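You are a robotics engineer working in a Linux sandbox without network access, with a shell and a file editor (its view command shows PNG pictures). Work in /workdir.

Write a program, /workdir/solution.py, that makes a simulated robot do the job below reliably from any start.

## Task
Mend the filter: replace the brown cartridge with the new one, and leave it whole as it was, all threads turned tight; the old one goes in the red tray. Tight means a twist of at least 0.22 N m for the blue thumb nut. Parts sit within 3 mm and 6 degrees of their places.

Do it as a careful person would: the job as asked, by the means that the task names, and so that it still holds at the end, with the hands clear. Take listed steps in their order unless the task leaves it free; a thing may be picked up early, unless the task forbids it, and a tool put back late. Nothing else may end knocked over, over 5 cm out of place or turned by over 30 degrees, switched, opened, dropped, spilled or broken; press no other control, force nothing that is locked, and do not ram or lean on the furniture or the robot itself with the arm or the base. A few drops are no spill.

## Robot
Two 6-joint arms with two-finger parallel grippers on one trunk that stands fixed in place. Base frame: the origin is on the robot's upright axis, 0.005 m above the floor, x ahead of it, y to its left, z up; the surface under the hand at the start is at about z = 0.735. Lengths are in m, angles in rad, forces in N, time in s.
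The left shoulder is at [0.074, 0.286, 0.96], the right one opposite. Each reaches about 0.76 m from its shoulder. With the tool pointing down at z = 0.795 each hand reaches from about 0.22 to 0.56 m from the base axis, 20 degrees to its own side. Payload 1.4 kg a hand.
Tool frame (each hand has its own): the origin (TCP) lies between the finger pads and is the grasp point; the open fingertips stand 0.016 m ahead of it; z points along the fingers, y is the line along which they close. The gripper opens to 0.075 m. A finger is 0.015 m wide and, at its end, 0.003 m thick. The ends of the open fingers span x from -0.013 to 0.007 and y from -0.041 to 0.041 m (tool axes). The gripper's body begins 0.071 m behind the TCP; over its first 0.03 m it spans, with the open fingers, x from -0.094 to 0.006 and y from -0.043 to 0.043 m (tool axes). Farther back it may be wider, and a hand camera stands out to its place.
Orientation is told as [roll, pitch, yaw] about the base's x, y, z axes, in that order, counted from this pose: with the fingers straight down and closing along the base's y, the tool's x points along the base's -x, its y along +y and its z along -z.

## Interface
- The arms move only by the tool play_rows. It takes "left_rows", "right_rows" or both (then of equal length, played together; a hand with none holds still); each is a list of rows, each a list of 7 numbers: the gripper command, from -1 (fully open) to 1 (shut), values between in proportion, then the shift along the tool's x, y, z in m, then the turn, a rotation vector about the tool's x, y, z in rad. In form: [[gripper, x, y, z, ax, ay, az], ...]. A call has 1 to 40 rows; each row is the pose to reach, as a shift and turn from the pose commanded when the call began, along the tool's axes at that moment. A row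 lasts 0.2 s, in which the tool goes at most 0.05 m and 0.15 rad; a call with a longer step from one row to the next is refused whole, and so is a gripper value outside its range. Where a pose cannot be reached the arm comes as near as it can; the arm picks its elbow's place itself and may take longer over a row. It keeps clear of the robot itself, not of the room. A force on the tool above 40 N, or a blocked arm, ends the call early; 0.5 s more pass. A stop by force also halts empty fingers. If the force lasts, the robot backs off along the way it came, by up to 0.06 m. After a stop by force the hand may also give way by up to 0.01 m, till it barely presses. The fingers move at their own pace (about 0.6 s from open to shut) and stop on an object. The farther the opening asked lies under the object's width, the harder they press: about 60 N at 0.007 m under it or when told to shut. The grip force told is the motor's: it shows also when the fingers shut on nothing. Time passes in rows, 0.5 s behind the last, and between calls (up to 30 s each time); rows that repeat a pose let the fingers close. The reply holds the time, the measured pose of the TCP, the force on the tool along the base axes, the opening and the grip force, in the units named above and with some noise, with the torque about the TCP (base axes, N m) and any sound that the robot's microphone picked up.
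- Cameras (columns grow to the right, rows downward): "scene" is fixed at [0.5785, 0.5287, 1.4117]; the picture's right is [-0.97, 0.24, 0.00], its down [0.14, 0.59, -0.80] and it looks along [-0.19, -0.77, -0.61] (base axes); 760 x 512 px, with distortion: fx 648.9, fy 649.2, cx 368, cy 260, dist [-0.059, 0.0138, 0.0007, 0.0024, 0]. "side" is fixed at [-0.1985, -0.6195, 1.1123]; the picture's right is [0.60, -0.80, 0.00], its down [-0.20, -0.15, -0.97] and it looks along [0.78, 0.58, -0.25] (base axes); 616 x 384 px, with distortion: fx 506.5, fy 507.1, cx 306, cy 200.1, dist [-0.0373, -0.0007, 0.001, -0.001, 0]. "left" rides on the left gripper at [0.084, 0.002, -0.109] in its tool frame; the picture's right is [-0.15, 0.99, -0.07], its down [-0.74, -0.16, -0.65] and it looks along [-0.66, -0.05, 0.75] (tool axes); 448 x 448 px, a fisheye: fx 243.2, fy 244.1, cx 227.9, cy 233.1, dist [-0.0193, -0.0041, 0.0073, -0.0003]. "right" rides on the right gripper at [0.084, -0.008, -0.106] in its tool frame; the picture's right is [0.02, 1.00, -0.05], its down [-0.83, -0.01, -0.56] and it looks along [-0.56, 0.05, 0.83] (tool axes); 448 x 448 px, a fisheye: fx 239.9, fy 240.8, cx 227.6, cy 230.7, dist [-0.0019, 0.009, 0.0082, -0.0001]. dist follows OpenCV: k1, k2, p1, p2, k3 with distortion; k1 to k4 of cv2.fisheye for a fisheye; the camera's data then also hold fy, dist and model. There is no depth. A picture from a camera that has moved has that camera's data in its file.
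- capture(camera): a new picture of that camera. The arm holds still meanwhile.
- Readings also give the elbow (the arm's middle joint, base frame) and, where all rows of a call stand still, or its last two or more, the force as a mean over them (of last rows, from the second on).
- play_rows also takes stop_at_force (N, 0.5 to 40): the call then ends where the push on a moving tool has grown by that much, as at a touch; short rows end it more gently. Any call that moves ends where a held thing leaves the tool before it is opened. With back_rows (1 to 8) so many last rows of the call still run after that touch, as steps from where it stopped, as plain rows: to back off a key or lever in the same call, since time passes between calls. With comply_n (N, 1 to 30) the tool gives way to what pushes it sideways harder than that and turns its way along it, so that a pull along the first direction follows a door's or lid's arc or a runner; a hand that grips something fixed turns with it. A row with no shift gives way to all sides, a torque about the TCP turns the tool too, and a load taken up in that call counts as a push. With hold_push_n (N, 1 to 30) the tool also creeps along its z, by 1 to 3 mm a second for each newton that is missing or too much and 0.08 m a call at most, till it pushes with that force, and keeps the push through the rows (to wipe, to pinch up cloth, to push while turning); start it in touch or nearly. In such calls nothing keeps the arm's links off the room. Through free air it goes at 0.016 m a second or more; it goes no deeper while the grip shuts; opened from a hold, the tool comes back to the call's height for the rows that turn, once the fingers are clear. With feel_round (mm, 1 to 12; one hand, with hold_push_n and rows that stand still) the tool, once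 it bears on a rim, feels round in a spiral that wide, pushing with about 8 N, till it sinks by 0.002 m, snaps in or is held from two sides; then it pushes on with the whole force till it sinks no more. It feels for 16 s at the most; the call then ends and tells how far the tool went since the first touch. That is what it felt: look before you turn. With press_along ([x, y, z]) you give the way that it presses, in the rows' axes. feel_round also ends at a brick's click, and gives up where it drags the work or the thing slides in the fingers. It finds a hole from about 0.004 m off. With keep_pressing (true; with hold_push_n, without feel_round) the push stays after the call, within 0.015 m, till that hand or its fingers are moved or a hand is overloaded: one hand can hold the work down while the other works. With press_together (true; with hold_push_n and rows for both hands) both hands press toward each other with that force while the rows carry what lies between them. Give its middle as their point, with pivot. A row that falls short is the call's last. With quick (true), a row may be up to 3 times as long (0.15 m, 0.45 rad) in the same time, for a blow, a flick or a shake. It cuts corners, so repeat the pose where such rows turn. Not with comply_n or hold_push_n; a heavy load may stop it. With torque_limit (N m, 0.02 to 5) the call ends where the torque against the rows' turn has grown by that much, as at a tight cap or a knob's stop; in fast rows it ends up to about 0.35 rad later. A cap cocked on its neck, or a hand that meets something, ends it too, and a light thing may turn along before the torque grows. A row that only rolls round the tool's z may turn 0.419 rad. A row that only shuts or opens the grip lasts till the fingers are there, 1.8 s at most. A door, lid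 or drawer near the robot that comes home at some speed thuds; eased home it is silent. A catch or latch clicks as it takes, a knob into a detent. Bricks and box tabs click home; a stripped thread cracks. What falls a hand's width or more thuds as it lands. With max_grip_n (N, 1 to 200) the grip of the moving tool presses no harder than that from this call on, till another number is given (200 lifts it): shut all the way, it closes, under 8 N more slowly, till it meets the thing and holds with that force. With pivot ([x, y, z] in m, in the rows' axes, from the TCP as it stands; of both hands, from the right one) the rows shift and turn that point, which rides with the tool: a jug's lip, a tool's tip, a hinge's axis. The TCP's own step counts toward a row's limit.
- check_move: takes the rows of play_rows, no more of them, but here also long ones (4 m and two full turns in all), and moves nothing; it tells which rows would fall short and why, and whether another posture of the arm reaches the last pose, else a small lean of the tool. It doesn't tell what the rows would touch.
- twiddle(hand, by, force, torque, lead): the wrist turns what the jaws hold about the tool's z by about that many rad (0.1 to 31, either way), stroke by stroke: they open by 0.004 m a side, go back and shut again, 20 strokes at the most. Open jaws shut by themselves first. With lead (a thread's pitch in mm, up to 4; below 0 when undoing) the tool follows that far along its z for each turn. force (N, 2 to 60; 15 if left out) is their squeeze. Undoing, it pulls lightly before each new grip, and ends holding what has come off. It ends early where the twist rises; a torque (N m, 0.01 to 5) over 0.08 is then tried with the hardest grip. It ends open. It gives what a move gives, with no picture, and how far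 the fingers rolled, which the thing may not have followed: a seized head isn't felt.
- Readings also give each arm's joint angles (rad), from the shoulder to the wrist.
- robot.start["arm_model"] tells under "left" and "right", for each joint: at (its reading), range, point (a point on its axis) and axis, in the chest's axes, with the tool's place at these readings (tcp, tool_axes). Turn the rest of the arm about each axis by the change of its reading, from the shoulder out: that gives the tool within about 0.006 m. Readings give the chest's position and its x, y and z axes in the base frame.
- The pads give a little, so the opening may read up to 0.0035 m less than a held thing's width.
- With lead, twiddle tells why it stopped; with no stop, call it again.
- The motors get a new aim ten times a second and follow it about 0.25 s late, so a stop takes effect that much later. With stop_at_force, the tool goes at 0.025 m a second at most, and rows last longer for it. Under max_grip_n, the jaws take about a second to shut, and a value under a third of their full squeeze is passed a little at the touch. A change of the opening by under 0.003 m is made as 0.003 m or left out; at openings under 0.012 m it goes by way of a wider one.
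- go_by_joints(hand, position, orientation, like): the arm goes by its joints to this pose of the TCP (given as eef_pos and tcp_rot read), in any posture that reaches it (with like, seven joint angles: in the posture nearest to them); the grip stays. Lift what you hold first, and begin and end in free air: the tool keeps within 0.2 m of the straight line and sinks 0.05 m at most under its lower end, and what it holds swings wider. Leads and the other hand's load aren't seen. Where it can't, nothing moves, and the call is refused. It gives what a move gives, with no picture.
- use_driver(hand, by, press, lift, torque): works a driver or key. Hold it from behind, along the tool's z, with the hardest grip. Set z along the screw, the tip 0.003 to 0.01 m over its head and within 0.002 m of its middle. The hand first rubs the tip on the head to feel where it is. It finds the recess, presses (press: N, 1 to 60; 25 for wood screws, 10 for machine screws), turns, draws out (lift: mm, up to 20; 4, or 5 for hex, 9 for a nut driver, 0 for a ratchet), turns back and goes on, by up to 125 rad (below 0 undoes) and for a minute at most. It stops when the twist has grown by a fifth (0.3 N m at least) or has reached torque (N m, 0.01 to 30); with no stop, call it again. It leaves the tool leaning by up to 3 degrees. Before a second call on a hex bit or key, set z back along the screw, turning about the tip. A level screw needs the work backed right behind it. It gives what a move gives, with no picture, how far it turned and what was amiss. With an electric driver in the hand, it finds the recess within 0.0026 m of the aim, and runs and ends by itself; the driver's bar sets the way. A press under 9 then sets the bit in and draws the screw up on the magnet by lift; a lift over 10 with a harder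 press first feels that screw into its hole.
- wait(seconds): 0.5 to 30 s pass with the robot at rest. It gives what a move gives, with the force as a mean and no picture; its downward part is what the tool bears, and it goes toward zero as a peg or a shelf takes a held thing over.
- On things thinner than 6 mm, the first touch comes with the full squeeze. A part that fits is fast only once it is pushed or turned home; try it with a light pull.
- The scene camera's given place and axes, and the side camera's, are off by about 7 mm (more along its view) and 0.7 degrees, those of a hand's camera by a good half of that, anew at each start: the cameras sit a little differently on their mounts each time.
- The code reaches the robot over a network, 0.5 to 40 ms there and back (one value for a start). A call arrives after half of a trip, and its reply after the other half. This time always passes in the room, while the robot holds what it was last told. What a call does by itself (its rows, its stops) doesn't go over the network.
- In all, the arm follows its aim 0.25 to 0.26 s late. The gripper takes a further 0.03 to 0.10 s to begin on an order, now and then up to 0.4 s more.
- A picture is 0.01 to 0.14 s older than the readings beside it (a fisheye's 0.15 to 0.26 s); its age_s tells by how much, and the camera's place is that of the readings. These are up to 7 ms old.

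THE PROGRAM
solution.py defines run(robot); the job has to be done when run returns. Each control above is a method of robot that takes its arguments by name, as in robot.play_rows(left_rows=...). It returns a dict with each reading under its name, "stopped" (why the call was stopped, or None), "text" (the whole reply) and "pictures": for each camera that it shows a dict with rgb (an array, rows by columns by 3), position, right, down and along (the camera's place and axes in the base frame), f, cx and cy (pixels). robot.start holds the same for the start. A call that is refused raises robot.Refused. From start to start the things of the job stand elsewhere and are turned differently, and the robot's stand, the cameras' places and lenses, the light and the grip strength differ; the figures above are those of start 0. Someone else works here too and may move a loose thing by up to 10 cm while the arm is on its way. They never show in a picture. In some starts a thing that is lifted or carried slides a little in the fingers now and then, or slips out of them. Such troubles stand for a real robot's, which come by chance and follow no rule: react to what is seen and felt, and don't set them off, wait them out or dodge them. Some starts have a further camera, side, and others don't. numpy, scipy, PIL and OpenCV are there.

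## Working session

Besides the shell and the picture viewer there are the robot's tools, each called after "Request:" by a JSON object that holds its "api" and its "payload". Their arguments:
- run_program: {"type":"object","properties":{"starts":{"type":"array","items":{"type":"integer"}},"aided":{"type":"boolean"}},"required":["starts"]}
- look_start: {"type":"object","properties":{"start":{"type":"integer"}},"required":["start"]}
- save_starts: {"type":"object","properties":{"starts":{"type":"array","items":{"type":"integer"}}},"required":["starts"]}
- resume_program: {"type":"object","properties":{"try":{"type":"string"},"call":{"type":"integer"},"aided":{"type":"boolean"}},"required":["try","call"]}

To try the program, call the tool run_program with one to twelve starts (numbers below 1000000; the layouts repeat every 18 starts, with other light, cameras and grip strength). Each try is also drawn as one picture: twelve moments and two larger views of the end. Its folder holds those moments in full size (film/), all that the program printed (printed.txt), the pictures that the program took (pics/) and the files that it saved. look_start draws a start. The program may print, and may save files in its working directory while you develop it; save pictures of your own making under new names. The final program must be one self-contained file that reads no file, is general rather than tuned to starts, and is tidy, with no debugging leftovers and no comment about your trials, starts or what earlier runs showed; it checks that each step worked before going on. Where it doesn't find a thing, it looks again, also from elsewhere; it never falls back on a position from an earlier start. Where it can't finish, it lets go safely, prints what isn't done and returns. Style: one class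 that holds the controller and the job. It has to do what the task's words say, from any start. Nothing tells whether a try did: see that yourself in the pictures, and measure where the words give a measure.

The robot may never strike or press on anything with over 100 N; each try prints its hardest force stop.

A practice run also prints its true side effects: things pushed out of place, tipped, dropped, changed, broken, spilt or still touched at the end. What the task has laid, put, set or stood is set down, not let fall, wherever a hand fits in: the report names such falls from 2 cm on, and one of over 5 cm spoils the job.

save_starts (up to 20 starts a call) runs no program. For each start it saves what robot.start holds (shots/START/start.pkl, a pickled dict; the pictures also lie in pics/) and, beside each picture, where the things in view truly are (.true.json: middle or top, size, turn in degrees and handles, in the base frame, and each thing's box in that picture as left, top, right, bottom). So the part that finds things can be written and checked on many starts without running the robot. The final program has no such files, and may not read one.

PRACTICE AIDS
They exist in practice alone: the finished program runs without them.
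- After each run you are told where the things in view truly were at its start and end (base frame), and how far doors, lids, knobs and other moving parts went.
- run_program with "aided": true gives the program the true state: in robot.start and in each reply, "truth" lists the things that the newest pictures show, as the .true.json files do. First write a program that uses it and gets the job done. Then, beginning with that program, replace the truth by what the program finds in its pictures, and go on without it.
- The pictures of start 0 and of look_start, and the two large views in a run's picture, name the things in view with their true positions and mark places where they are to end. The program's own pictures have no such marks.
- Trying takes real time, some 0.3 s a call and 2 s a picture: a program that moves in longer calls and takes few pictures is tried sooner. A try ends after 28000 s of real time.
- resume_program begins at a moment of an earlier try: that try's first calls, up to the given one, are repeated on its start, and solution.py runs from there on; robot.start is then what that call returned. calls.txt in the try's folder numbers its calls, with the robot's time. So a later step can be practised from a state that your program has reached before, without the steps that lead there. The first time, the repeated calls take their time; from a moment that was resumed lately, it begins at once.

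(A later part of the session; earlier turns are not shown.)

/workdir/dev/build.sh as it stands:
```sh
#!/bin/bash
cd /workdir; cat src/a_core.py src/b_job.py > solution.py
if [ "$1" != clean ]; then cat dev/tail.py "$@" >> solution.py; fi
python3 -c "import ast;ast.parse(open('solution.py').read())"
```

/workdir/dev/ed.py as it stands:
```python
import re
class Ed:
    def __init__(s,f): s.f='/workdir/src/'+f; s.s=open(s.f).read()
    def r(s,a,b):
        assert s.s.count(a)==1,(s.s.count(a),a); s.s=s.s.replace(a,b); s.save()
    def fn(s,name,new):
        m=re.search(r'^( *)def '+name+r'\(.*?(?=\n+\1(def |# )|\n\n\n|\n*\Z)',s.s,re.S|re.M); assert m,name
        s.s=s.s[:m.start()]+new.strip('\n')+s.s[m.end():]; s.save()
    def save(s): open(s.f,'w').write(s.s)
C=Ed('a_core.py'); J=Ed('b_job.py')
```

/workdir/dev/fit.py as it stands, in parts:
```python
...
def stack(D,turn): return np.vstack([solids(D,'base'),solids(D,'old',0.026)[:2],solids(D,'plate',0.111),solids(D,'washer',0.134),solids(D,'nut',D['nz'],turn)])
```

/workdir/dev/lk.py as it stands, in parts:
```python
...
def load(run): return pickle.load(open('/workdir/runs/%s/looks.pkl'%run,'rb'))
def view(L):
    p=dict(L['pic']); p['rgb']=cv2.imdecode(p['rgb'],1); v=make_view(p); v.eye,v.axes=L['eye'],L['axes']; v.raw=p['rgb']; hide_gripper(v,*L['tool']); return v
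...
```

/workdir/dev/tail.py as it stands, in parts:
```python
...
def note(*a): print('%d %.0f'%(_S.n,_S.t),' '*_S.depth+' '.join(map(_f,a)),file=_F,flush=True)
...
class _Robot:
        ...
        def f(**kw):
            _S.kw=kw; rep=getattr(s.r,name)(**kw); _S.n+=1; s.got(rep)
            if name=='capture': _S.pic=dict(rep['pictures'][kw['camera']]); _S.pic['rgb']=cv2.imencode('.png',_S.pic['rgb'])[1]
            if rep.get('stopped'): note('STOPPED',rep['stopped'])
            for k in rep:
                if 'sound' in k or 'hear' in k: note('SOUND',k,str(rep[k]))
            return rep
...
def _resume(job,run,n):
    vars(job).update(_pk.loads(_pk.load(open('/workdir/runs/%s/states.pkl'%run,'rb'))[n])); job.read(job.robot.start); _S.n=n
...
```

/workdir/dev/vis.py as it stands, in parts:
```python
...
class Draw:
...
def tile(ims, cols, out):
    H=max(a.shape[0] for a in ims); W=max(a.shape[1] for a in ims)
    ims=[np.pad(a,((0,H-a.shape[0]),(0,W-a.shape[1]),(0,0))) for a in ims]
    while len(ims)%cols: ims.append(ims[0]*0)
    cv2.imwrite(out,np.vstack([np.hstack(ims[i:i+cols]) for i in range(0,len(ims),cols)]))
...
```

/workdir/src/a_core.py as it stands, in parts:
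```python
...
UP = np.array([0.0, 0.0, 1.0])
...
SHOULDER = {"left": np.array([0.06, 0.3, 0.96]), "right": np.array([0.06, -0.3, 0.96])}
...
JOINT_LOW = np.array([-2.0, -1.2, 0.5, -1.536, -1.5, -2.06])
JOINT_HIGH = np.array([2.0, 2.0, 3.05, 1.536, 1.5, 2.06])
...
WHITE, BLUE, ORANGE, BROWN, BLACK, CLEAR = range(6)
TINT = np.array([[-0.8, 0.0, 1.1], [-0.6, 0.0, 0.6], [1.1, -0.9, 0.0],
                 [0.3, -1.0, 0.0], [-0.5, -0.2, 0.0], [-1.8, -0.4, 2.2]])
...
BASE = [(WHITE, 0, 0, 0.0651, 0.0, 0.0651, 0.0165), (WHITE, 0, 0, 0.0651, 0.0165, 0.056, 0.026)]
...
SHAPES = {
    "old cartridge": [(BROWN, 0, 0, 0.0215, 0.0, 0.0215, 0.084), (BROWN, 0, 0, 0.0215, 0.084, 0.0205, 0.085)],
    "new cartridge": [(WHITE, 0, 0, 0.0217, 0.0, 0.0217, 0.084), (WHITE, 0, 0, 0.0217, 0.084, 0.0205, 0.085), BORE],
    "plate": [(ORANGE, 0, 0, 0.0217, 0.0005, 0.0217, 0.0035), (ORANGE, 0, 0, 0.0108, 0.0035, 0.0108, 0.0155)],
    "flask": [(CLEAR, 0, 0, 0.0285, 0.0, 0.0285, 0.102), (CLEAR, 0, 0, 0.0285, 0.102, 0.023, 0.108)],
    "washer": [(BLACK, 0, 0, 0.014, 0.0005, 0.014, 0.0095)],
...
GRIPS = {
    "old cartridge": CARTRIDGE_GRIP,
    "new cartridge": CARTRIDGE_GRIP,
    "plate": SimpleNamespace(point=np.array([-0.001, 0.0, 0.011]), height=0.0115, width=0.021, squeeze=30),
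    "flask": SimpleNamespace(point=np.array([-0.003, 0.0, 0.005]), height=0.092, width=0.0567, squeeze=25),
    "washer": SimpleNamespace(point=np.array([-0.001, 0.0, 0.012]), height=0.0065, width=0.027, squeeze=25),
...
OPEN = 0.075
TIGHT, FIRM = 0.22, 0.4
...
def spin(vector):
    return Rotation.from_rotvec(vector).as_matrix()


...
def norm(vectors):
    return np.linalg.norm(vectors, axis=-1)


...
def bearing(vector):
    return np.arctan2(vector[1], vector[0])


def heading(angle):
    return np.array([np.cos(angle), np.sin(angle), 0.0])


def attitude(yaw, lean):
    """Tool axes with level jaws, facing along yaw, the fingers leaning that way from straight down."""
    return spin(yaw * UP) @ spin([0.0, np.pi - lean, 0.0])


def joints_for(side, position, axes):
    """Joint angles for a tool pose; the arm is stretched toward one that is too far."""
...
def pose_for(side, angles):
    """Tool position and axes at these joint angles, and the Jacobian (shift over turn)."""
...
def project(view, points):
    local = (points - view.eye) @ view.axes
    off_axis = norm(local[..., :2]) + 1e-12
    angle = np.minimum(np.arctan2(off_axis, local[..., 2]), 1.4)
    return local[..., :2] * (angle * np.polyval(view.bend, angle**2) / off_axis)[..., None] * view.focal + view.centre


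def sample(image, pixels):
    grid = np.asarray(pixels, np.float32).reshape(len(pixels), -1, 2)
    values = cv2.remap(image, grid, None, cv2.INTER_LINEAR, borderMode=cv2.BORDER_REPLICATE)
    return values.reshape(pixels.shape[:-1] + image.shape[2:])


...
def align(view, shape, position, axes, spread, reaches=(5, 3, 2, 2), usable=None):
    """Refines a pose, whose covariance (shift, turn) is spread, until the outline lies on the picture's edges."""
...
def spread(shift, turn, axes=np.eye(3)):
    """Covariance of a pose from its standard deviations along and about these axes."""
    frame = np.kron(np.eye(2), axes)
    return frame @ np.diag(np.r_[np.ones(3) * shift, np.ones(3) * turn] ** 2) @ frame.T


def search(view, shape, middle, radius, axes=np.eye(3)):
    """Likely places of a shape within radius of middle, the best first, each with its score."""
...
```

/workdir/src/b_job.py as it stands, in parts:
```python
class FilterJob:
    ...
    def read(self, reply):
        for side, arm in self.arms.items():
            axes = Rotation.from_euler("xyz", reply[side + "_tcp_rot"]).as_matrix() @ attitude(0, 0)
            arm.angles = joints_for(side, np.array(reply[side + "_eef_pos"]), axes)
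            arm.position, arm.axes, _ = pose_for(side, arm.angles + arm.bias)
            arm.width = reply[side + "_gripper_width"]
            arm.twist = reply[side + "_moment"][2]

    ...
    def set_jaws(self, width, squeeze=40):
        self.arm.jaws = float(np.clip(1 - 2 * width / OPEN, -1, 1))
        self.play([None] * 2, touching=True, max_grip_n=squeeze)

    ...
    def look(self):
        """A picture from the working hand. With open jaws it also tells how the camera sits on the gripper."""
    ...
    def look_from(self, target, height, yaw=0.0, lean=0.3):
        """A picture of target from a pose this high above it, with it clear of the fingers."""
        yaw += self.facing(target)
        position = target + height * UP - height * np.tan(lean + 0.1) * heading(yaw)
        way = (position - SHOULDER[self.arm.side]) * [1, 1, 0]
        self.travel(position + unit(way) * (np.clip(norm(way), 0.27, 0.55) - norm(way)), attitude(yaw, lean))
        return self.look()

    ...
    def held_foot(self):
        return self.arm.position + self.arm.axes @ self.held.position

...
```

View /workdir/pics/o.png

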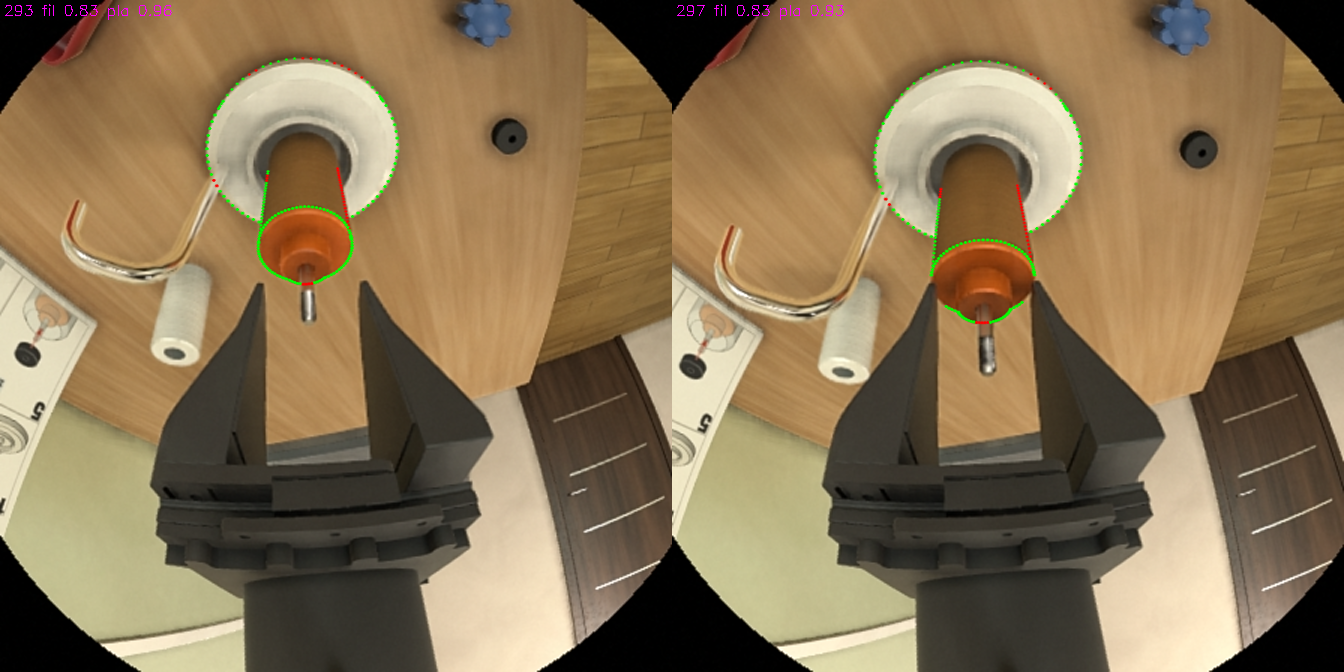

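View /workdir/runs/017_start18/film.png

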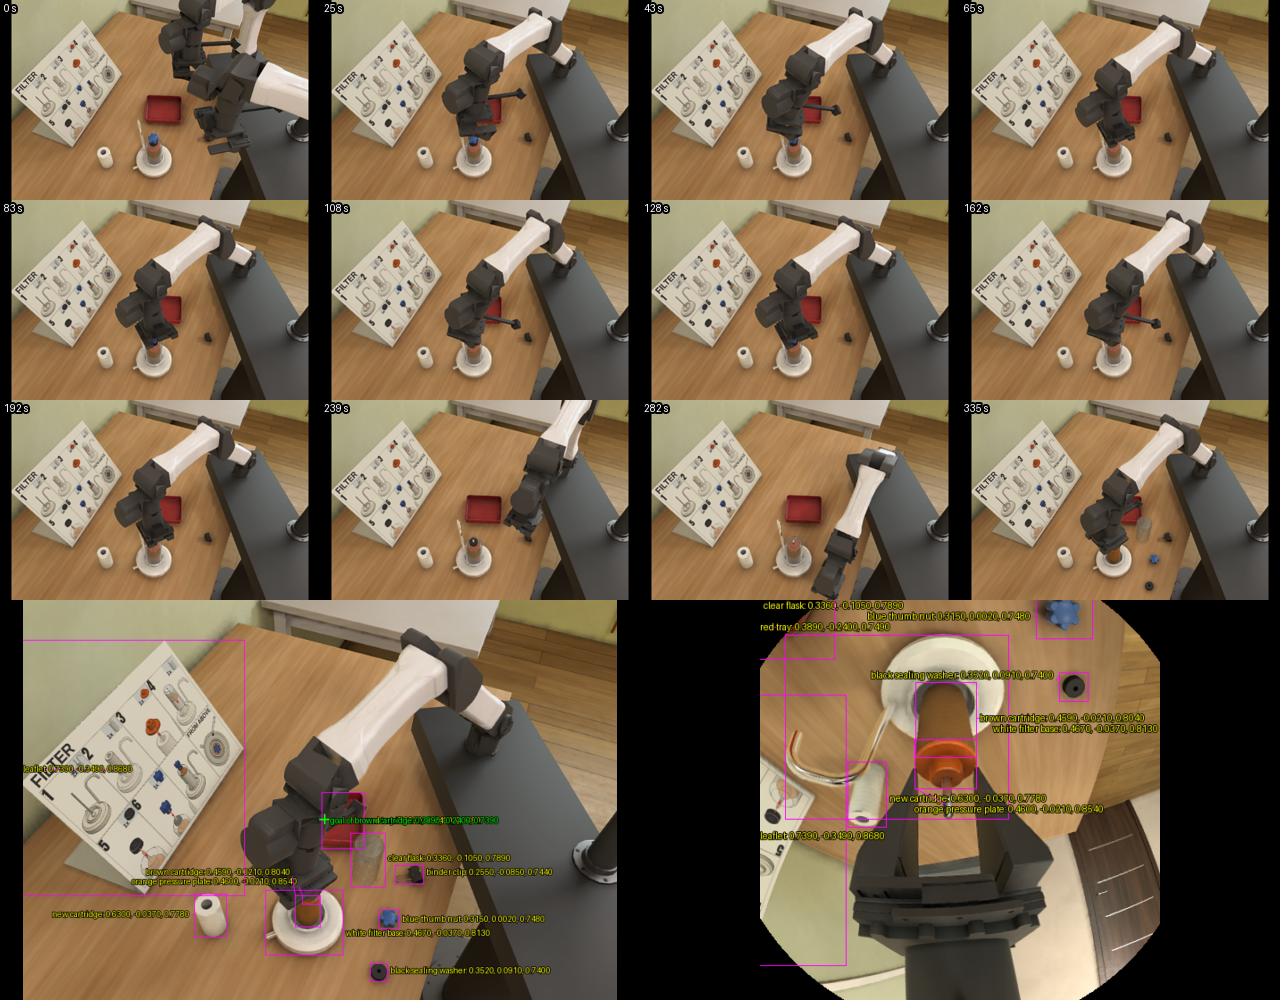

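```bash
cd /workdir && python3 -c "
import pickle,numpy as np,sys
np.set_printoptions(precision=4,suppress=True,linewidth=200)
exec(open('src/a_core.py').read())
P=pickle.load(open('runs/017_start18/plays.pkl','rb'))
for p in P[-4:]:
    print(p[0],p[1],'start',p[2][0],'slack',p[2][1],p[6])
    for r in p[3]: print('   ',r,pose_for(p[1],r)[0])
    print('  end',p[4],pose_for(p[1],p[4])[0])
"; cat runs/017_start18/printed.txt; ls runs/017_start18; grep -n "bias\|SURVEY" runs/017_start18/dbg.txt | cut -c1-100; head -5 runs/017_start18/dbg.txt | cut -c1-200
```

```text
292 right start [0.6122 0.8747 0.8052 1.2222 0.009  0.1106] slack [ 0.0026 -0.007   0.0017 -0.0029 -0.004  -0.0003] [1.7, 2.1, 0.6]
    [0.6105 0.8589 0.867  1.1661 0.0046 0.1154] [ 0.4625 -0.0237  0.9102]
    [0.607  0.8536 0.9172 1.116  0.0041 0.1172] [ 0.4644 -0.0246  0.9   ]
    [0.6065 0.8522 0.9403 1.0919 0.0039 0.1181] [ 0.465  -0.0246  0.895 ]
    [0.6061 0.8515 0.9557 1.0753 0.0038 0.1187] [ 0.4654 -0.0245  0.8914]
    [0.606  0.8513 0.9622 1.0683 0.0037 0.119 ] [ 0.4656 -0.0245  0.8899]
    [0.606  0.8513 0.9622 1.0683 0.0037 0.119 ] [ 0.4656 -0.0245  0.8899]
  end [0.608  0.8584 0.9452 1.0866 0.0096 0.1113] [ 0.4636 -0.0231  0.8908]
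294 right start [0.608  0.8584 0.9452 1.0866 0.0096 0.1113] slack [-0.0021 -0.007   0.005  -0.003  -0.004   0.003 ] [1.0, 2.0, 0.7]
    [0.6035 0.8504 0.9843 1.0487 0.0052 0.1186] [ 0.4656 -0.0257  0.8847]
    [0.6027 0.8508 1.0004 1.0318 0.005  0.1208] [ 0.466  -0.0261  0.8805]
    [0.6021 0.8519 1.0112 1.02   0.0048 0.1223] [ 0.4662 -0.0264  0.8772]
    [0.6019 0.8526 1.0158 1.0151 0.0048 0.1229] [ 0.4663 -0.0265  0.8757]
    [0.6019 0.8526 1.0158 1.0151 0.0048 0.1229] [ 0.4663 -0.0265  0.8757]
  end [0.6076 0.8562 1.0158 1.0134 0.003  0.1107] [ 0.4646 -0.024   0.8741]
296 right start [0.6076 0.8562 1.0158 1.0134 0.003  0.1107] slack [-0.003  -0.0036  0.      0.0017  0.0018  0.003 ] [1.8, 1.6, 4.0]
    [0.6033 0.8593 1.0318 0.9984 0.0099 0.1183] [ 0.4647 -0.0255  0.8685]
    [0.6023 0.8646 1.0394 0.99   0.0119 0.1215] [ 0.4645 -0.026   0.8642]
    [0.6019 0.8668 1.0425 0.9865 0.0128 0.1229] [ 0.4644 -0.0262  0.8624]
    [0.6019 0.8668 1.0425 0.9865 0.0128 0.1229] [ 0.4644 -0.0262  0.8624]
  end [0.6064 0.8419 1.0645 0.9671 0.0075 0.1221] [ 0.4646 -0.0244  0.8685]
298 right start [0.6064 0.8419 1.0645 0.9671 0.0075 0.1221] slack [-0.003   0.007  -0.005   0.003   0.004   0.0007] [-1.6, -1.4, 0.2]
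    [0.6027 0.8565 1.0484 0.9802 0.0121 0.1183] [ 0.4649 -0.0253  0.8657]
    [0.6022 0.862  1.0405 0.9874 0.0126 0.1172] [ 0.4648 -0.0255  0.8652]
    [0.602  0.8643 1.0371 0.9904 0.0128 0.1168] [ 0.4648 -0.0255  0.8649]
    [0.602  0.8643 1.0371 0.9904 0.0128 0.1168] [ 0.4648 -0.0255  0.8649]
  end [0.6081 0.8485 1.0433 0.9857 0.0066 0.1206] [ 0.4646 -0.0235  0.8708]
Stopped because RuntimeError('the arm met something on its way'). Not done: take off the plate; put the old cartridge in the tray; fit the new cartridge; fit the plate; fit the flask; fit the washer; fit the nut.
calls.txt
dbg.txt
film
film.png
looks.pkl
pics
plays.pkl
printed.txt
solution.py
states.pkl
table.pkl
24:18 30   bias [0.1 1.0 0.7 -2.1 -0.4 -6.5] cam [80.3 -5.7 -102.6]
31:24 40  SURVEY left spout 292.000 filter [470.4 -11.7 721.2] <filter [0.466, -0.036] z[0.735, 0.89
0 0 > run
0 0  > survey
0 0   > find_filter
1 4    .play 15 [347.6 270.6 1046.6] w 74.900 F [-0.1, -1.0, -1.5] Mz 0.030
2 4    spot filter p=[436.9 -29.8 721.6] q=0.956 s=0.856 tilt[0.4 -0.7] <filter [0.466, -0.036] z[0.735, 0.89] y-116.0 t0>
```

```bash
cd /workdir && cat dev/x3.py dev/lk.py; tail -12 runs/016_start6/dbg.txt | cut -c1-160; cat > dev/x4.py <<'E'

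def _main(job):
    _resume(job,'017_start17',432)
    job.arm.slack=np.zeros(6)
    at=np.r_[job.held_foot()[:2],job.places['filter'][2]]
    job.held=None; job.set_jaws(OPEN)
    note(str([k for k in _S.rep if k not in('pictures','truth')])); note(job.robot.start['text'])
    job.look()
    job.look_from(at,0.3)
    at=np.array([0.237,0.564,at[2]])
    for h,y,l in ((0.3,0,0.3),(0.22,0.7,0.3),(0.22,-0.7,0.1),(0.13,0,0.1),(0.12,0.5,-0.5),(0.12,-0.9,-0.2)):
        job.look_from(at,h,y,l); note(str(_S.truth['flask']))
E
dev/build.sh dev/x4.py
```

```text
def _main(job):
    _resume(job,'014_start2',535); yaw=2.015; rng=np.random.default_rng(1)
    job.travel(*job.carry_pose(job.places["filter"] + (ROD_TOP + 0.025) * UP, yaw))
    for i in range(14):
        if i==7: yaw=0.3; job.move(*job.carry_pose(job.places["filter"] + (ROD_TOP + 0.025) * UP, yaw))
        nudge=[0,0.001,0.0015,0.002][i%4]*heading(rng.uniform(0,7))[:2]
        pose=job.settle(lambda: job.over_rod(ROD_TOP+0.005,yaw,nudge),0.0015,tries=2)
        job.lower(*pose,0.013); out=[]
        for k in range(3):
            pose=job.over_rod(0.15,yaw,nudge); f=job.held_foot()-job.places['filter']; out+= [f,_S.truth['nut']['foot_top_z'][0],_S.truth['nut']['tilt']]
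            if _S.truth['nut']['foot_top_z'][0]<0.8815 or k==2: break
            job.rub(*pose,radius=[0.002,0.0035][k])
        note('RES',nudge,*out)
        job.move(job.arm.position+0.012*UP,pace=0.006,touching=True)
# lk.py run cols scale crop|- n1 n2 ... (or a:b)
import sys,pickle; sys.path[:0]=['/workdir/dev','/workdir/src']
from vis import Draw,tile
from a_core import *
def load(run): return pickle.load(open('/workdir/runs/%s/looks.pkl'%run,'rb'))
def view(L):
    p=dict(L['pic']); p['rgb']=cv2.imdecode(p['rgb'],1); v=make_view(p); v.eye,v.axes=L['eye'],L['axes']; v.raw=p['rgb']; hide_gripper(v,*L['tool']); return v
def draw(L,box,sc,fits=True):
    d=Draw(cv2.imdecode(L['pic']['rgb'],1),box,sc); best={}
    for n,f in L['fits']:
        if 'pixels' in f and f['quality']>=best.get(n,{'quality':-1})['quality']: best[n]=f
    for n,f in best.items() if fits else ():
        d.pts(f['pixels'][f['matched']],r=0.8); d.pts(f['pixels'][~f['matched']],(0,0,255),r=0.8)
    cv2.putText(d.im,'%d '%L['n']+' '.join('%s %.2f'%(n[:3],f['quality']) for n,f in best.items()),(3,15),0,0.5,(255,0,255),1); return d.im
if __name__=='__main__':
    Ls=load(sys.argv[1]); box=(0,0,448,448) if sys.argv[4]=='-' else tuple(map(int,sys.argv[4].split(',')))
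    sel=[]
    for a in sys.argv[5:]:
        raw=a.endswith('r'); a=a.rstrip('r')
        lo,hi=(map(int,a.split(':')) if ':' in a else (int(a),int(a))); sel+=[(L,not raw) for L in Ls if lo<=L['n']<=hi]
    tile([draw(L,box,float(sys.argv[3]),f) for L,f in sel],int(sys.argv[2]),'/workdir/pics/o.png')
337 408      .play 2 [567.1 331.7 805.2] w 42.400 F [2.1, 0.8, -0.9] Mz -0.020
337 408    < close_on True
338 410    .play 7 [565.5 331.8 824.6] w 42.400 F [-0.4, -0.2, -0.9] Mz 0.000
339 410    watch new cartridge [16.1 0.9 73.8] lean 13.786 <new cartridge [0.561, 0.327] z[0.751, 0.837] y98.0 t1>
339 410   > mount
339 410    > thread_on -0.666 0.026
340 413     STOPPED stopped in row 6 (left hand): the held thing left the tool; the commanded pose is now the measured one
340 413     .play 13 [566.3 330.9 934.5] w 4.900 F [-3.0, -0.1, -1.0] Mz 0.020
340 413     ! thread_on InterruptedError()
340 413    ! mount InterruptedError()
340 413   ! shift InterruptedError()
340 413 END real 659.720
```

Request:
{"api": "resume_program", "payload": {"try": "017_start17", "call": 433, "aided": true}}

```text
start 17: the program ran to its end; ended at 527 s after 22 calls; force stops 0; side effects: none; picture: runs/018_start17/film.png
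truly, at the start (base frame, m): white filter base middle [0.433, 0.431, 0.811], turned -129.0 degrees; new cartridge middle [0.45, 0.591, 0.776], turned 88.0 degrees; orange pressure plate middle [0.43, 0.447, 0.853], turned -129.0 degrees; clear flask middle [0.43, 0.447, 0.814], turned -129.0 degrees; black sealing washer middle [0.43, 0.447, 0.873], turned -129.0 degrees; blue thumb nut middle [0.43, 0.447, 0.891], turned 2.0 degrees; brown cartridge middle [0.43, 0.447, 0.802], turned -129.0 degrees; scrap top [0.436, 0.209, 0.738], turned -103.0 degrees; binder clip middle [0.211, 0.193, 0.742], turned -77.0 degrees
truly, at the end (base frame, m): white filter base middle [0.433, 0.431, 0.811], turned -129.0 degrees; new cartridge middle [0.43, 0.447, 0.802], turned 102.0 degrees; orange pressure plate middle [0.43, 0.447, 0.853], turned -123.0 degrees; clear flask middle [0.19, 0.573, 0.762], turned -10.0 degrees; black sealing washer middle [0.32, 0.631, 0.739], turned -98.0 degrees; blue thumb nut middle [0.372, 0.581, 0.747], turned -10.0 degrees; brown cartridge middle [0.437, 0.208, 0.78], turned 165.0 degrees; scrap top [0.436, 0.209, 0.738], turned -103.0 degrees; binder clip middle [0.211, 0.193, 0.742], turned -77.0 degrees; red tray middle [0.436, 0.209, 0.748], turned -103.0 degrees
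```

```bash
cd /workdir && grep -v "\.play" runs/018_start17/dbg.txt | cut -c1-420; python3 dev/lk.py 018_start17 4 0.9 - 0:999r
```

```text
432 495 > set_jaws 0.075
433 496 ['stopped', 'text', 'time_s', 'left_eef_pos', 'left_tcp_rot', 'left_force', 'left_mean force', 'left_moment', 'left_gripper_width', 'left_finger_force', 'left_joint angles', 'left_elbow', 'right_eef_pos', 'right_tcp_rot', 'right_force', 'right_mean force', 'right_moment', 'right_gripper_width', 'right_finger_force', 'right_joint angles', 'right_elbow', "left joints allow a turn about the tool's z of", 'chest 
433 496 time_s: 494.8
left_eef_pos: [0.2806, 0.4772, 0.9259]
left_tcp_rot: [0.012, -0.19, 1.091]
left_force: [-0.2, -0.2, -2.0]
left_moment: [0.01, -0.01, 0.02]
left_gripper_width: 0.0362
left_finger_force: 0.0
left_joint angles: [-0.686, 0.058, 0.0, 1.965, 0.946, 1.656, 0.398]
left_elbow: [0.0869, 0.3219, 1.224]
right_eef_pos: [0.2476, -0.5355, 1.0294]
right_tcp_rot: [0.005, -0.3, -0.906]
right_force: [-0.8, 1.2, -1.4]
right_moment: [0.03, -0.04, -0.02]
right_gripper_width: 0.0751
right_finger_force: 0.0
right_joint angles: [-0.902, 0.017, 0.0, 1.602, 1.222, 1.567, 0.003]
right_elbow: [0.075, -0.3191, 1.2239]
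left joints allow a turn about the tool's z of: [2.618, -1.745]
chest position: [-0.0001, 0.0001, 0.9601]
chest axes: [[1.0, 0.0, 0.0], [0.0, 1.0, 0.0], [0.0, 0.0, 1.0]]
stopped in row 5 (left hand): the held thing left the tool; the commanded pose is now the measured one
439 502 {'name': 'clear flask', 'centre': [0.19, 0.573, 0.762], 'size': [0.057, 0.056, 0.108], 'yaw': -10.0, 'tilt': 90, 'foot_top_z': [0.723, 0.802]}
441 504 {'name': 'clear flask', 'centre': [0.19, 0.573, 0.762], 'size': [0.057, 0.056, 0.108], 'yaw': -10.0, 'tilt': 90, 'foot_top_z': [0.723, 0.802]}
443 509 {'name': 'clear flask', 'centre': [0.19, 0.573, 0.762], 'size': [0.057, 0.056, 0.108], 'yaw': -10.0, 'tilt': 90, 'foot_top_z': [0.723, 0.802]}
446 513 {'name': 'clear flask', 'centre': [0.19, 0.573, 0.762], 'size': [0.057, 0.056, 0.108], 'yaw': -10.0, 'tilt': 90, 'foot_top_z': [0.723, 0.802]}
450 520 {'name': 'clear flask', 'centre': [0.19, 0.573, 0.762], 'size': [0.057, 0.056, 0.108], 'yaw': -10.0, 'tilt': 90, 'foot_top_z': [0.723, 0.802]}
454 527 {'name': 'clear flask', 'centre': [0.19, 0.573, 0.762], 'size': [0.057, 0.056, 0.108], 'yaw': -10.0, 'tilt': 90, 'foot_top_z': [0.723, 0.802]}
454 527 END real 644.748
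```

View /workdir/pics/o.png

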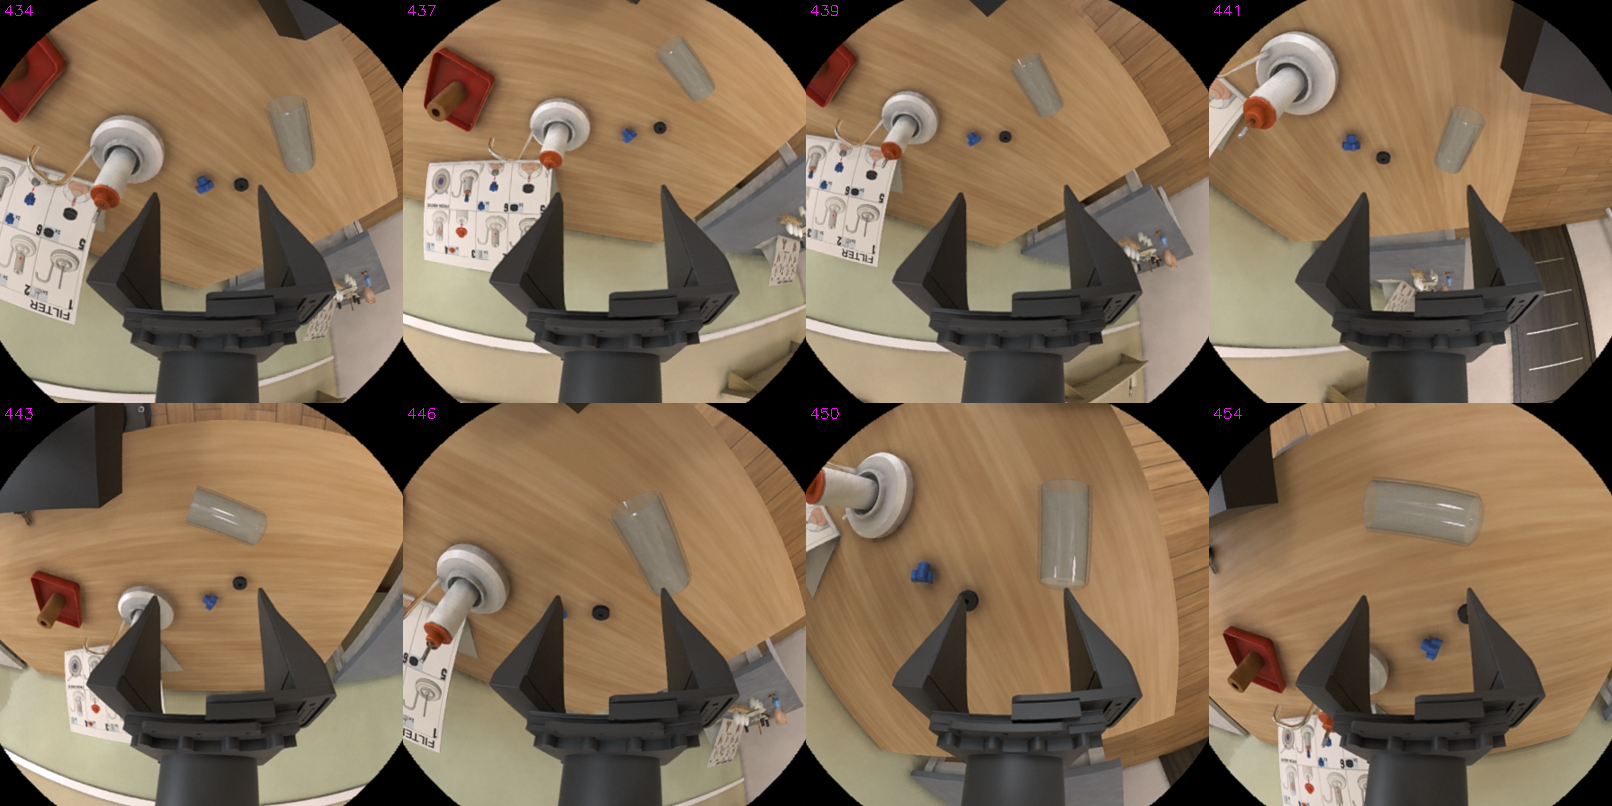

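```bash
cd /workdir && cat dev/vis.py; cat > dev/t2.py <<'E'
from lk import *
import time
Ls=load('018_start17')
def lying(yaw): return spin(yaw*UP)@spin([0,np.pi/2,0])
shape=np.array(SHAPES['flask'])-0.054*np.array([0,0,0,0,1,0,1])
ims=[];raw=[]
for L in Ls[1:]:
    v=view(L); mid=np.array([0.28,0.48,L['places']['filter'][2]+0.0285]); t=time.time()
    R=sorted([(s,y,p) for y in np.radians(np.arange(0,180,12)) for p,s in search(v,shape,mid,0.2,lying(y))[:1]],key=lambda r:-r[0])
    s,y,p=R[0]
    fits=[align(v,shape,p,lying(y+k),spread([.01,.01,.003],[.007,.007,.15]),(5,3,2,2)) for k in(0,np.pi)]
    print(L['n'],'%.1fs'%(time.time()-t),[(round(float(r[0]),2),round(np.degrees(r[1]))) for r in R[:3]],[(np.round(f.position*1000),round(np.degrees(bearing(f.axes[:,2]))),round(f.quality,2)) for f in fits])
    c=project(v,fits[0].position).astype(int); r=int(0.085*240/norm(fits[0].position-v.eye)); box=(c[0]-r,max(0,c[1]-r),c[0]+r,max(0,c[1]-r)+2*r)
    d=Draw(v.raw,box,200/r); raw.append(cv2.resize(d.im,(400,400)))
tile(raw,4,'/workdir/pics/o.png')
E
cd dev && python3 t2.py
```

```text
import sys; sys.path.insert(0,'/workdir/dev')
from base import *
from scipy.ndimage import map_coordinates
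from scipy.optimize import least_squares
class Cam:
    def __init__(s, p):
        s.d = p; s.rgb = p['rgb']; s.p = np.array(p['position'], float)
        u,_,vt = np.linalg.svd(np.array([p['right'], p['down'], p['along']], float).T); s.R = u@vt
        s.f = np.array([p['f'], p.get('fy', p['f'])]); s.c = np.array([p['cx'], p['cy']]); s.k = np.array(p['dist']); s.fish = p['model']=='fisheye'
    def pc(s, X):
        X = np.asarray(X, float); k = s.k
        if s.fish:
            r = np.hypot(X[...,0], X[...,1])+1e-12; t = np.arctan2(r, X[...,2]); t2 = t*t
            g = t*(1+t2*(k[0]+t2*(k[1]+t2*(k[2]+t2*k[3]))))/r
            return X[...,:2]*g[...,None]*s.f+s.c
        x = X[...,0]/X[...,2]; y = X[...,1]/X[...,2]; r2 = x*x+y*y
        g = 1+r2*(k[0]+r2*(k[1]+r2*k[4]))
        return np.stack([x*g+2*k[2]*x*y+k[3]*(r2+2*x*x), y*g+k[2]*(r2+2*y*y)+2*k[3]*x*y], -1)*s.f+s.c
    def pr(s, X): return s.pc((np.asarray(X)-s.p)@s.R)
    def rayc(s, uv):
        uv = np.asarray(uv, float)
        if s.fish:
            m = (uv-s.c)/s.f; td = np.linalg.norm(m, axis=-1)+1e-12; t = td.copy(); k = s.k
            for _ in range(8): t2=t*t; t = td/(1+t2*(k[0]+t2*(k[1]+t2*(k[2]+t2*k[3]))))
            return np.concatenate([m*(np.sin(t)/td)[...,None], np.cos(t)[...,None]], -1)
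        K = np.array([[s.f[0],0,s.c[0]],[0,s.f[1],s.c[1]],[0,0,1]])
        m = cv2.undistortPoints(uv.reshape(-1,1,2), K, s.k).reshape(uv.shape)
        d = np.concatenate([m, np.ones_like(m[...,:1])], -1); return d/np.linalg.norm(d,axis=-1,keepdims=True)
    def ray(s, uv): return s.rayc(uv)@s.R.T
def circ(c, r, n=90):
    a = np.linspace(0, 2*np.pi, n, endpoint=False)
    return np.asarray(c)+r*np.stack([np.cos(a), np.sin(a), 0*a], -1)
class Draw:
    def __init__(s, rgb, box, sc):
        s.b = box; s.sc = sc
        s.im = cv2.resize(np.ascontiguousarray(rgb[box[1]:box[3], box[0]:box[2], ::-1]), None, fx=sc, fy=sc, interpolation=cv2.INTER_CUBIC)
    def pts(s, uv, col=(0,255,0), r=1):
        for u in np.reshape(uv,(-1,2)):
            q = (u-s.b[:2]+0.5)*s.sc-0.5
            if np.all(np.abs(q)<1e4): cv2.circle(s.im, (int(q[0]*16), int(q[1]*16)), int(r*16), col, -1, cv2.LINE_AA, 4)
def tile(ims, cols, out):
    H=max(a.shape[0] for a in ims); W=max(a.shape[1] for a in ims)
    ims=[np.pad(a,((0,H-a.shape[0]),(0,W-a.shape[1]),(0,0))) for a in ims]
    while len(ims)%cols: ims.append(ims[0]*0)
    cv2.imwrite(out,np.vstack([np.hstack(ims[i:i+cols]) for i in range(0,len(ims),cols)]))
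def shots(path, cam=None):
    out=[]; last=None
    for name,kw,rep in pickle.load(open(path+'/log.pkl','rb')):
        if 'left_eef_pos' in rep: last=rep
        for c,p in rep.get('pictures',{}).items():
            if cam in (None,c): out.append((Cam(p), last, rep.get('truth')))
    return out
def tool(rep,h): return np.array(rep[h+'_eef_pos']), Rot.from_euler('xyz', rep[h+'_tcp_rot']).as_matrix() @ DOWN
437 1.8s [(0.86, 84), (0.79, 72), (0.7, 0)] [(array([192., 578., 751.]), 79, np.float64(0.74)), (array([192., 577., 747.]), -102, np.float64(0.71))]
439 1.8s [(0.88, 84), (0.8, 72), (0.77, 108)] [(array([192., 580., 751.]), 79, np.float64(0.74)), (array([192., 579., 746.]), -102, np.float64(0.72))]
441 3.0s [(0.85, 84), (0.77, 72), (0.66, 96)] [(array([189., 579., 753.]), 78, np.float64(0.67)), (array([186., 577., 753.]), -99, np.float64(0.55))]
443 3.0s [(0.87, 84), (0.84, 72), (0.84, 60)] [(array([191., 576., 753.]), 80, np.float64(0.79)), (array([192., 576., 746.]), -100, np.float64(0.92))]
446 5.4s [(0.78, 84), (0.71, 72), (0.67, 60)] [(array([191., 577., 754.]), 81, np.float64(0.59)), (array([191., 577., 749.]), -98, np.float64(0.61))]
450 5.0s [(0.75, 84), (0.68, 60), (0.66, 36)] [(array([186., 569., 750.]), 79, np.float64(0.9)), (array([186., 568., 752.]), -100, np.float64(0.78))]
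454 5.5s [(0.74, 84), (0.65, 72), (0.52, 0)] [(array([187., 572., 751.]), 79, np.float64(0.81)), (array([187., 570., 751.]), -100, np.float64(0.87))]
```

View /workdir/pics/o.png

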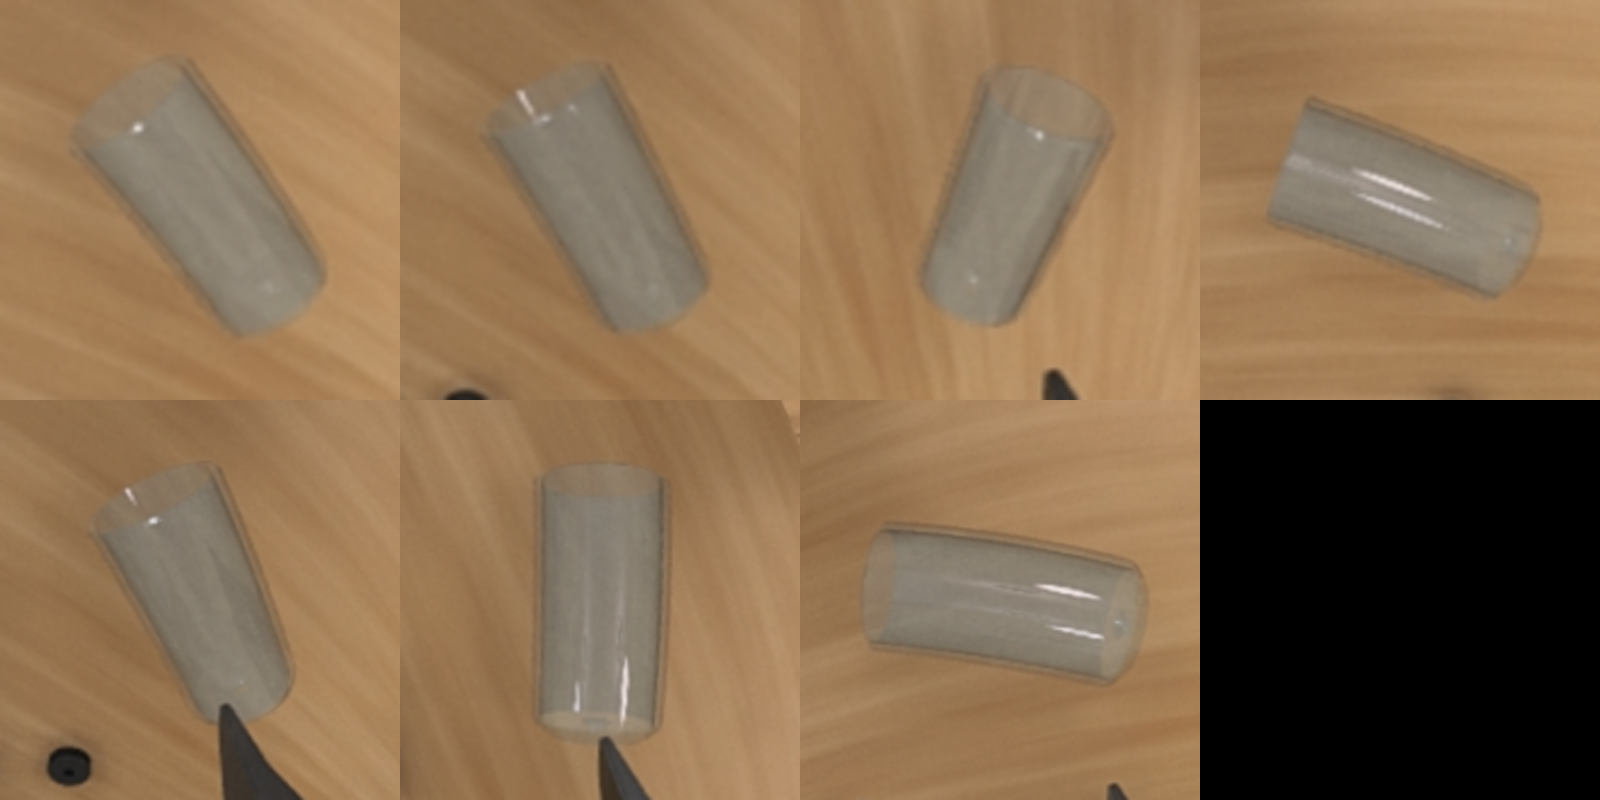

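```bash
cd /workdir && cat > dev/t3.py <<'E'
from lk import *
Ls=load('018_start17')
def lying(yaw): return spin(yaw*UP)@spin([0,np.pi/2,0])
shape=np.array(SHAPES['flask'])
for L in Ls[1:]:
    v=view(L); mid=np.array([0.19,0.575,L['places']['filter'][2]+0.0285]); out=[]
    for y in np.radians([80,260]):
        p,s=search(v,shape,mid-0.054*heading(y),0.02,lying(y))[0]
        f=align(v,shape,p,lying(y),spread([.01,.01,.003],[.007,.007,.15]),(5,3,2,2))
        ring=np.array([0.014*heading(a) for a in np.arange(12)*np.pi/6])
        out+=[round(float(np.median(sample(v.log,project(v,f.position+(ring+z*UP)@f.axes.T))@TINT[CLEAR])),2) for z in (0,0.054,0.108)]+['|']
    print(L['n'],*out)
E
(cd dev && python3 t3.py); python3 - <<'E'
import re
last=None
for l in open('/workdir/runs/017_start23/dbg.txt'):
    m=re.search(r'<filter (.*) z.* y(\S+)',l)
    if m and 'SURVEY' not in l and m.groups()!=last: last=m.groups(); print(l.split()[0],last)
E
cat dev/lg.sh
```

```text
437 -0.68 -0.38 -0.41 | -0.39 -0.38 -0.69 |
439 -0.66 -0.37 -0.41 | -0.4 -0.36 -0.68 |
441 -0.68 -0.39 -0.37 | -0.37 -0.39 -0.68 |
443 -0.64 -0.35 -0.47 | -0.44 -0.35 -0.7 |
446 -0.66 -0.38 -0.39 | -0.39 -0.37 -0.66 |
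450 -0.64 -0.32 -0.52 | -0.47 -0.32 -0.65 |
454 -0.65 -0.36 -0.49 | -0.48 -0.35 -0.66 |
2 ('[0.571, 0.256]', '-57.0')
152 ('[0.571, 0.256]', '-56.0')
180 ('[0.571, 0.255]', '-56.0')
725 ('[0.571, 0.256]', '-56.0')
738 ('[0.571, 0.256]', '-57.0')
751 ('[0.57, 0.257]', '-58.0')
838 ('[0.57, 0.257]', '-59.0')
881 ('[0.57, 0.258]', '-59.0')
912 ('[0.57, 0.262]', '-64.0')
938 ('[0.567, 0.259]', '-69.0')
#!/bin/bash
# lg.sh run from to [exclude-regex]
awk -v a=$2 -v b=$3 '$1>=a && $1<=b' /workdir/runs/$1/dbg.txt | sed 's/<[a-z ]* \[/<[/; s/  */ /g; s/\([0-9]\.[0-9]\)00 /\1 /g' | grep -Ev "${4:-zzzz}" | cut -c1-175
```

```bash
cd /workdir && cp -r src src_v017 && PYTHONPATH=dev python3 - <<'E'
from ed import *
C.r('''TIGHT, FIRM = 0.22, 0.4

Slipped = InterruptedError
''','''TIGHT, FIRM = 0.22, 0.4
''')
C.r('height=0.0115, width=0.021','height=0.0125, width=0.021')
C.fn('stack_shape','''
def stack_shape(stack):
    """The base with these parts on its rod, each at its height; the flask is too faint to count."""
    pieces = [np.array(SHAPES[name]) + [0, 0, 0, 0, high, 0, high] for name, high in stack.items() if name != "flask"]
    return np.vstack([BASE] + pieces)


def resting_poses(name):
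    """The ways in which a part may come to rest: its axes, and its foot from the point of the table under its middle."""
    length = SHAPES[name][-1][6]
    poses = [(np.eye(3), np.zeros(3))]
    if name in ("nut", "plate"):
        poses.append((spin([0.0, np.pi, 0.0]), length * UP))
    for yaw in np.radians(np.arange(0, {"nut": 360, "plate": 0}.get(name, 180), 15)):
        poses.append((attitude(yaw, np.pi / 2) @ spin(np.pi / 6 * UP), GRIPS[name].width / 2 * UP - length / 2 * heading(yaw)))
    return poses
''')
C.r('''    if shape is SHAPES["flask"]:
''','''    if shape is SHAPES["flask"] and axes[2, 2] > 0.5:
''')
C.r('''def level_grid(''','''def flask_tint(view, middle, axes):
    """How much clear plastic lies in the line of sight to this cross-section of the flask."""
    ring = np.array([0.014 * heading(angle) for angle in np.arange(12) * np.pi / 6])
    return np.median(sample(view.log, project(view, middle + ring @ axes.T)) @ TINT[CLEAR])


def level_grid(''')
E
cat > dev/t4.py <<'E'
import sys; sys.path[:0]=['/workdir/src']
from a_core import *
def margin(p,a):
    q=joints_for('left',p,a); return min((q-JOINT_LOW).min(),(JOINT_HIGH-q).min())
for z in (0.76,0.83,0.88):
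  print('z',z)
  for r in (0.2,0.25,0.3,0.35,0.4,0.45,0.5,0.55):
    o=[]
    for y in (0,30,60,90,110):
        L=[l for l in range(-60,61,5) if margin(np.r_[SHOULDER['left'][:2]+[r,0],z],attitude(np.radians(y),np.radians(l)))>0.04]
        o.append('%3d:%3d..%3d'%(y,min(L),max(L)) if L else '%3d:   -    '%y)
    print(r,*o,sep='  ')
E
python3 dev/t4.py
```

```text
z 0.76
0.2    0:-60.. 30   30:-60.. 35   60:-60.. 60   90:-60.. 40  110:-60.. 20
0.25    0:-45.. 40   30:-50.. 50   60:-60.. 60   90:-60.. 40  110:-60.. 20
0.3    0:-35.. 55   30:-40.. 60   60:-55.. 60   90:-60.. 45  110:-60.. 20
0.35    0:-30.. 60   30:-30.. 60   60:-45.. 60   90:-60.. 50  110:-60.. 20
0.4    0:-20.. 60   30:-20.. 60   60:-35.. 60   90:-60.. 50  110:-60.. 20
0.45    0: -5.. 60   30:-10.. 60   60:-20.. 60   90:-60.. 55  110:-60.. 25
0.5    0:  5.. 60   30:  5.. 60   60:  0.. 60   90:-35.. 50  110:-60.. 25
0.55    0: 20.. 60   30: 20.. 60   60: 25.. 60   90:   -      110:-60..-10
z 0.83
0.2    0:-50.. 40   30:-55.. 45   60:-60.. 60   90:-60.. 40  110:-60.. 20
0.25    0:-40.. 45   30:-45.. 55   60:-60.. 60   90:-60.. 40  110:-60.. 20
0.3    0:-30.. 60   30:-35.. 60   60:-50.. 60   90:-60.. 45  110:-60.. 20
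0.35    0:-20.. 60   30:-25.. 60   60:-40.. 60   90:-60.. 50  110:-60.. 20
0.4    0:-15.. 60   30:-15.. 60   60:-30.. 60   90:-60.. 50  110:-60.. 20
0.45    0: -5.. 60   30: -5.. 60   60:-15.. 60   90:-55.. 55  110:-60.. 25
0.5    0: 10.. 60   30: 10.. 60   60:  5.. 60   90:-30.. 40  110:-60.. 15
0.55    0: 20.. 60   30: 20.. 60   60: 30.. 60   90:   -      110:-60..-20
z 0.88
0.2    0:-40.. 50   30:-45.. 60   60:-60.. 60   90:-60.. 40  110:-60.. 20
0.25    0:-30.. 55   30:-35.. 60   60:-50.. 60   90:-60.. 40  110:-60.. 20
0.3    0:-25.. 60   30:-25.. 60   60:-40.. 60   90:-60.. 45  110:-60.. 20
0.35    0:-15.. 60   30:-20.. 60   60:-30.. 60   90:-60.. 50  110:-60.. 20
0.4    0:-10.. 60   30:-10.. 60   60:-20.. 60   90:-60.. 50  110:-60.. 20
0.45    0:  0.. 60   30:  0.. 60   60:-10.. 60   90:-50.. 50  110:-60.. 25
0.5    0: 10.. 60   30: 10.. 60   60: 10.. 60   90:-10.. 15  110:-60..  5
0.55    0: 25.. 60   30: 25.. 60   60: 35.. 60   90:   -      110:-60..-30
```

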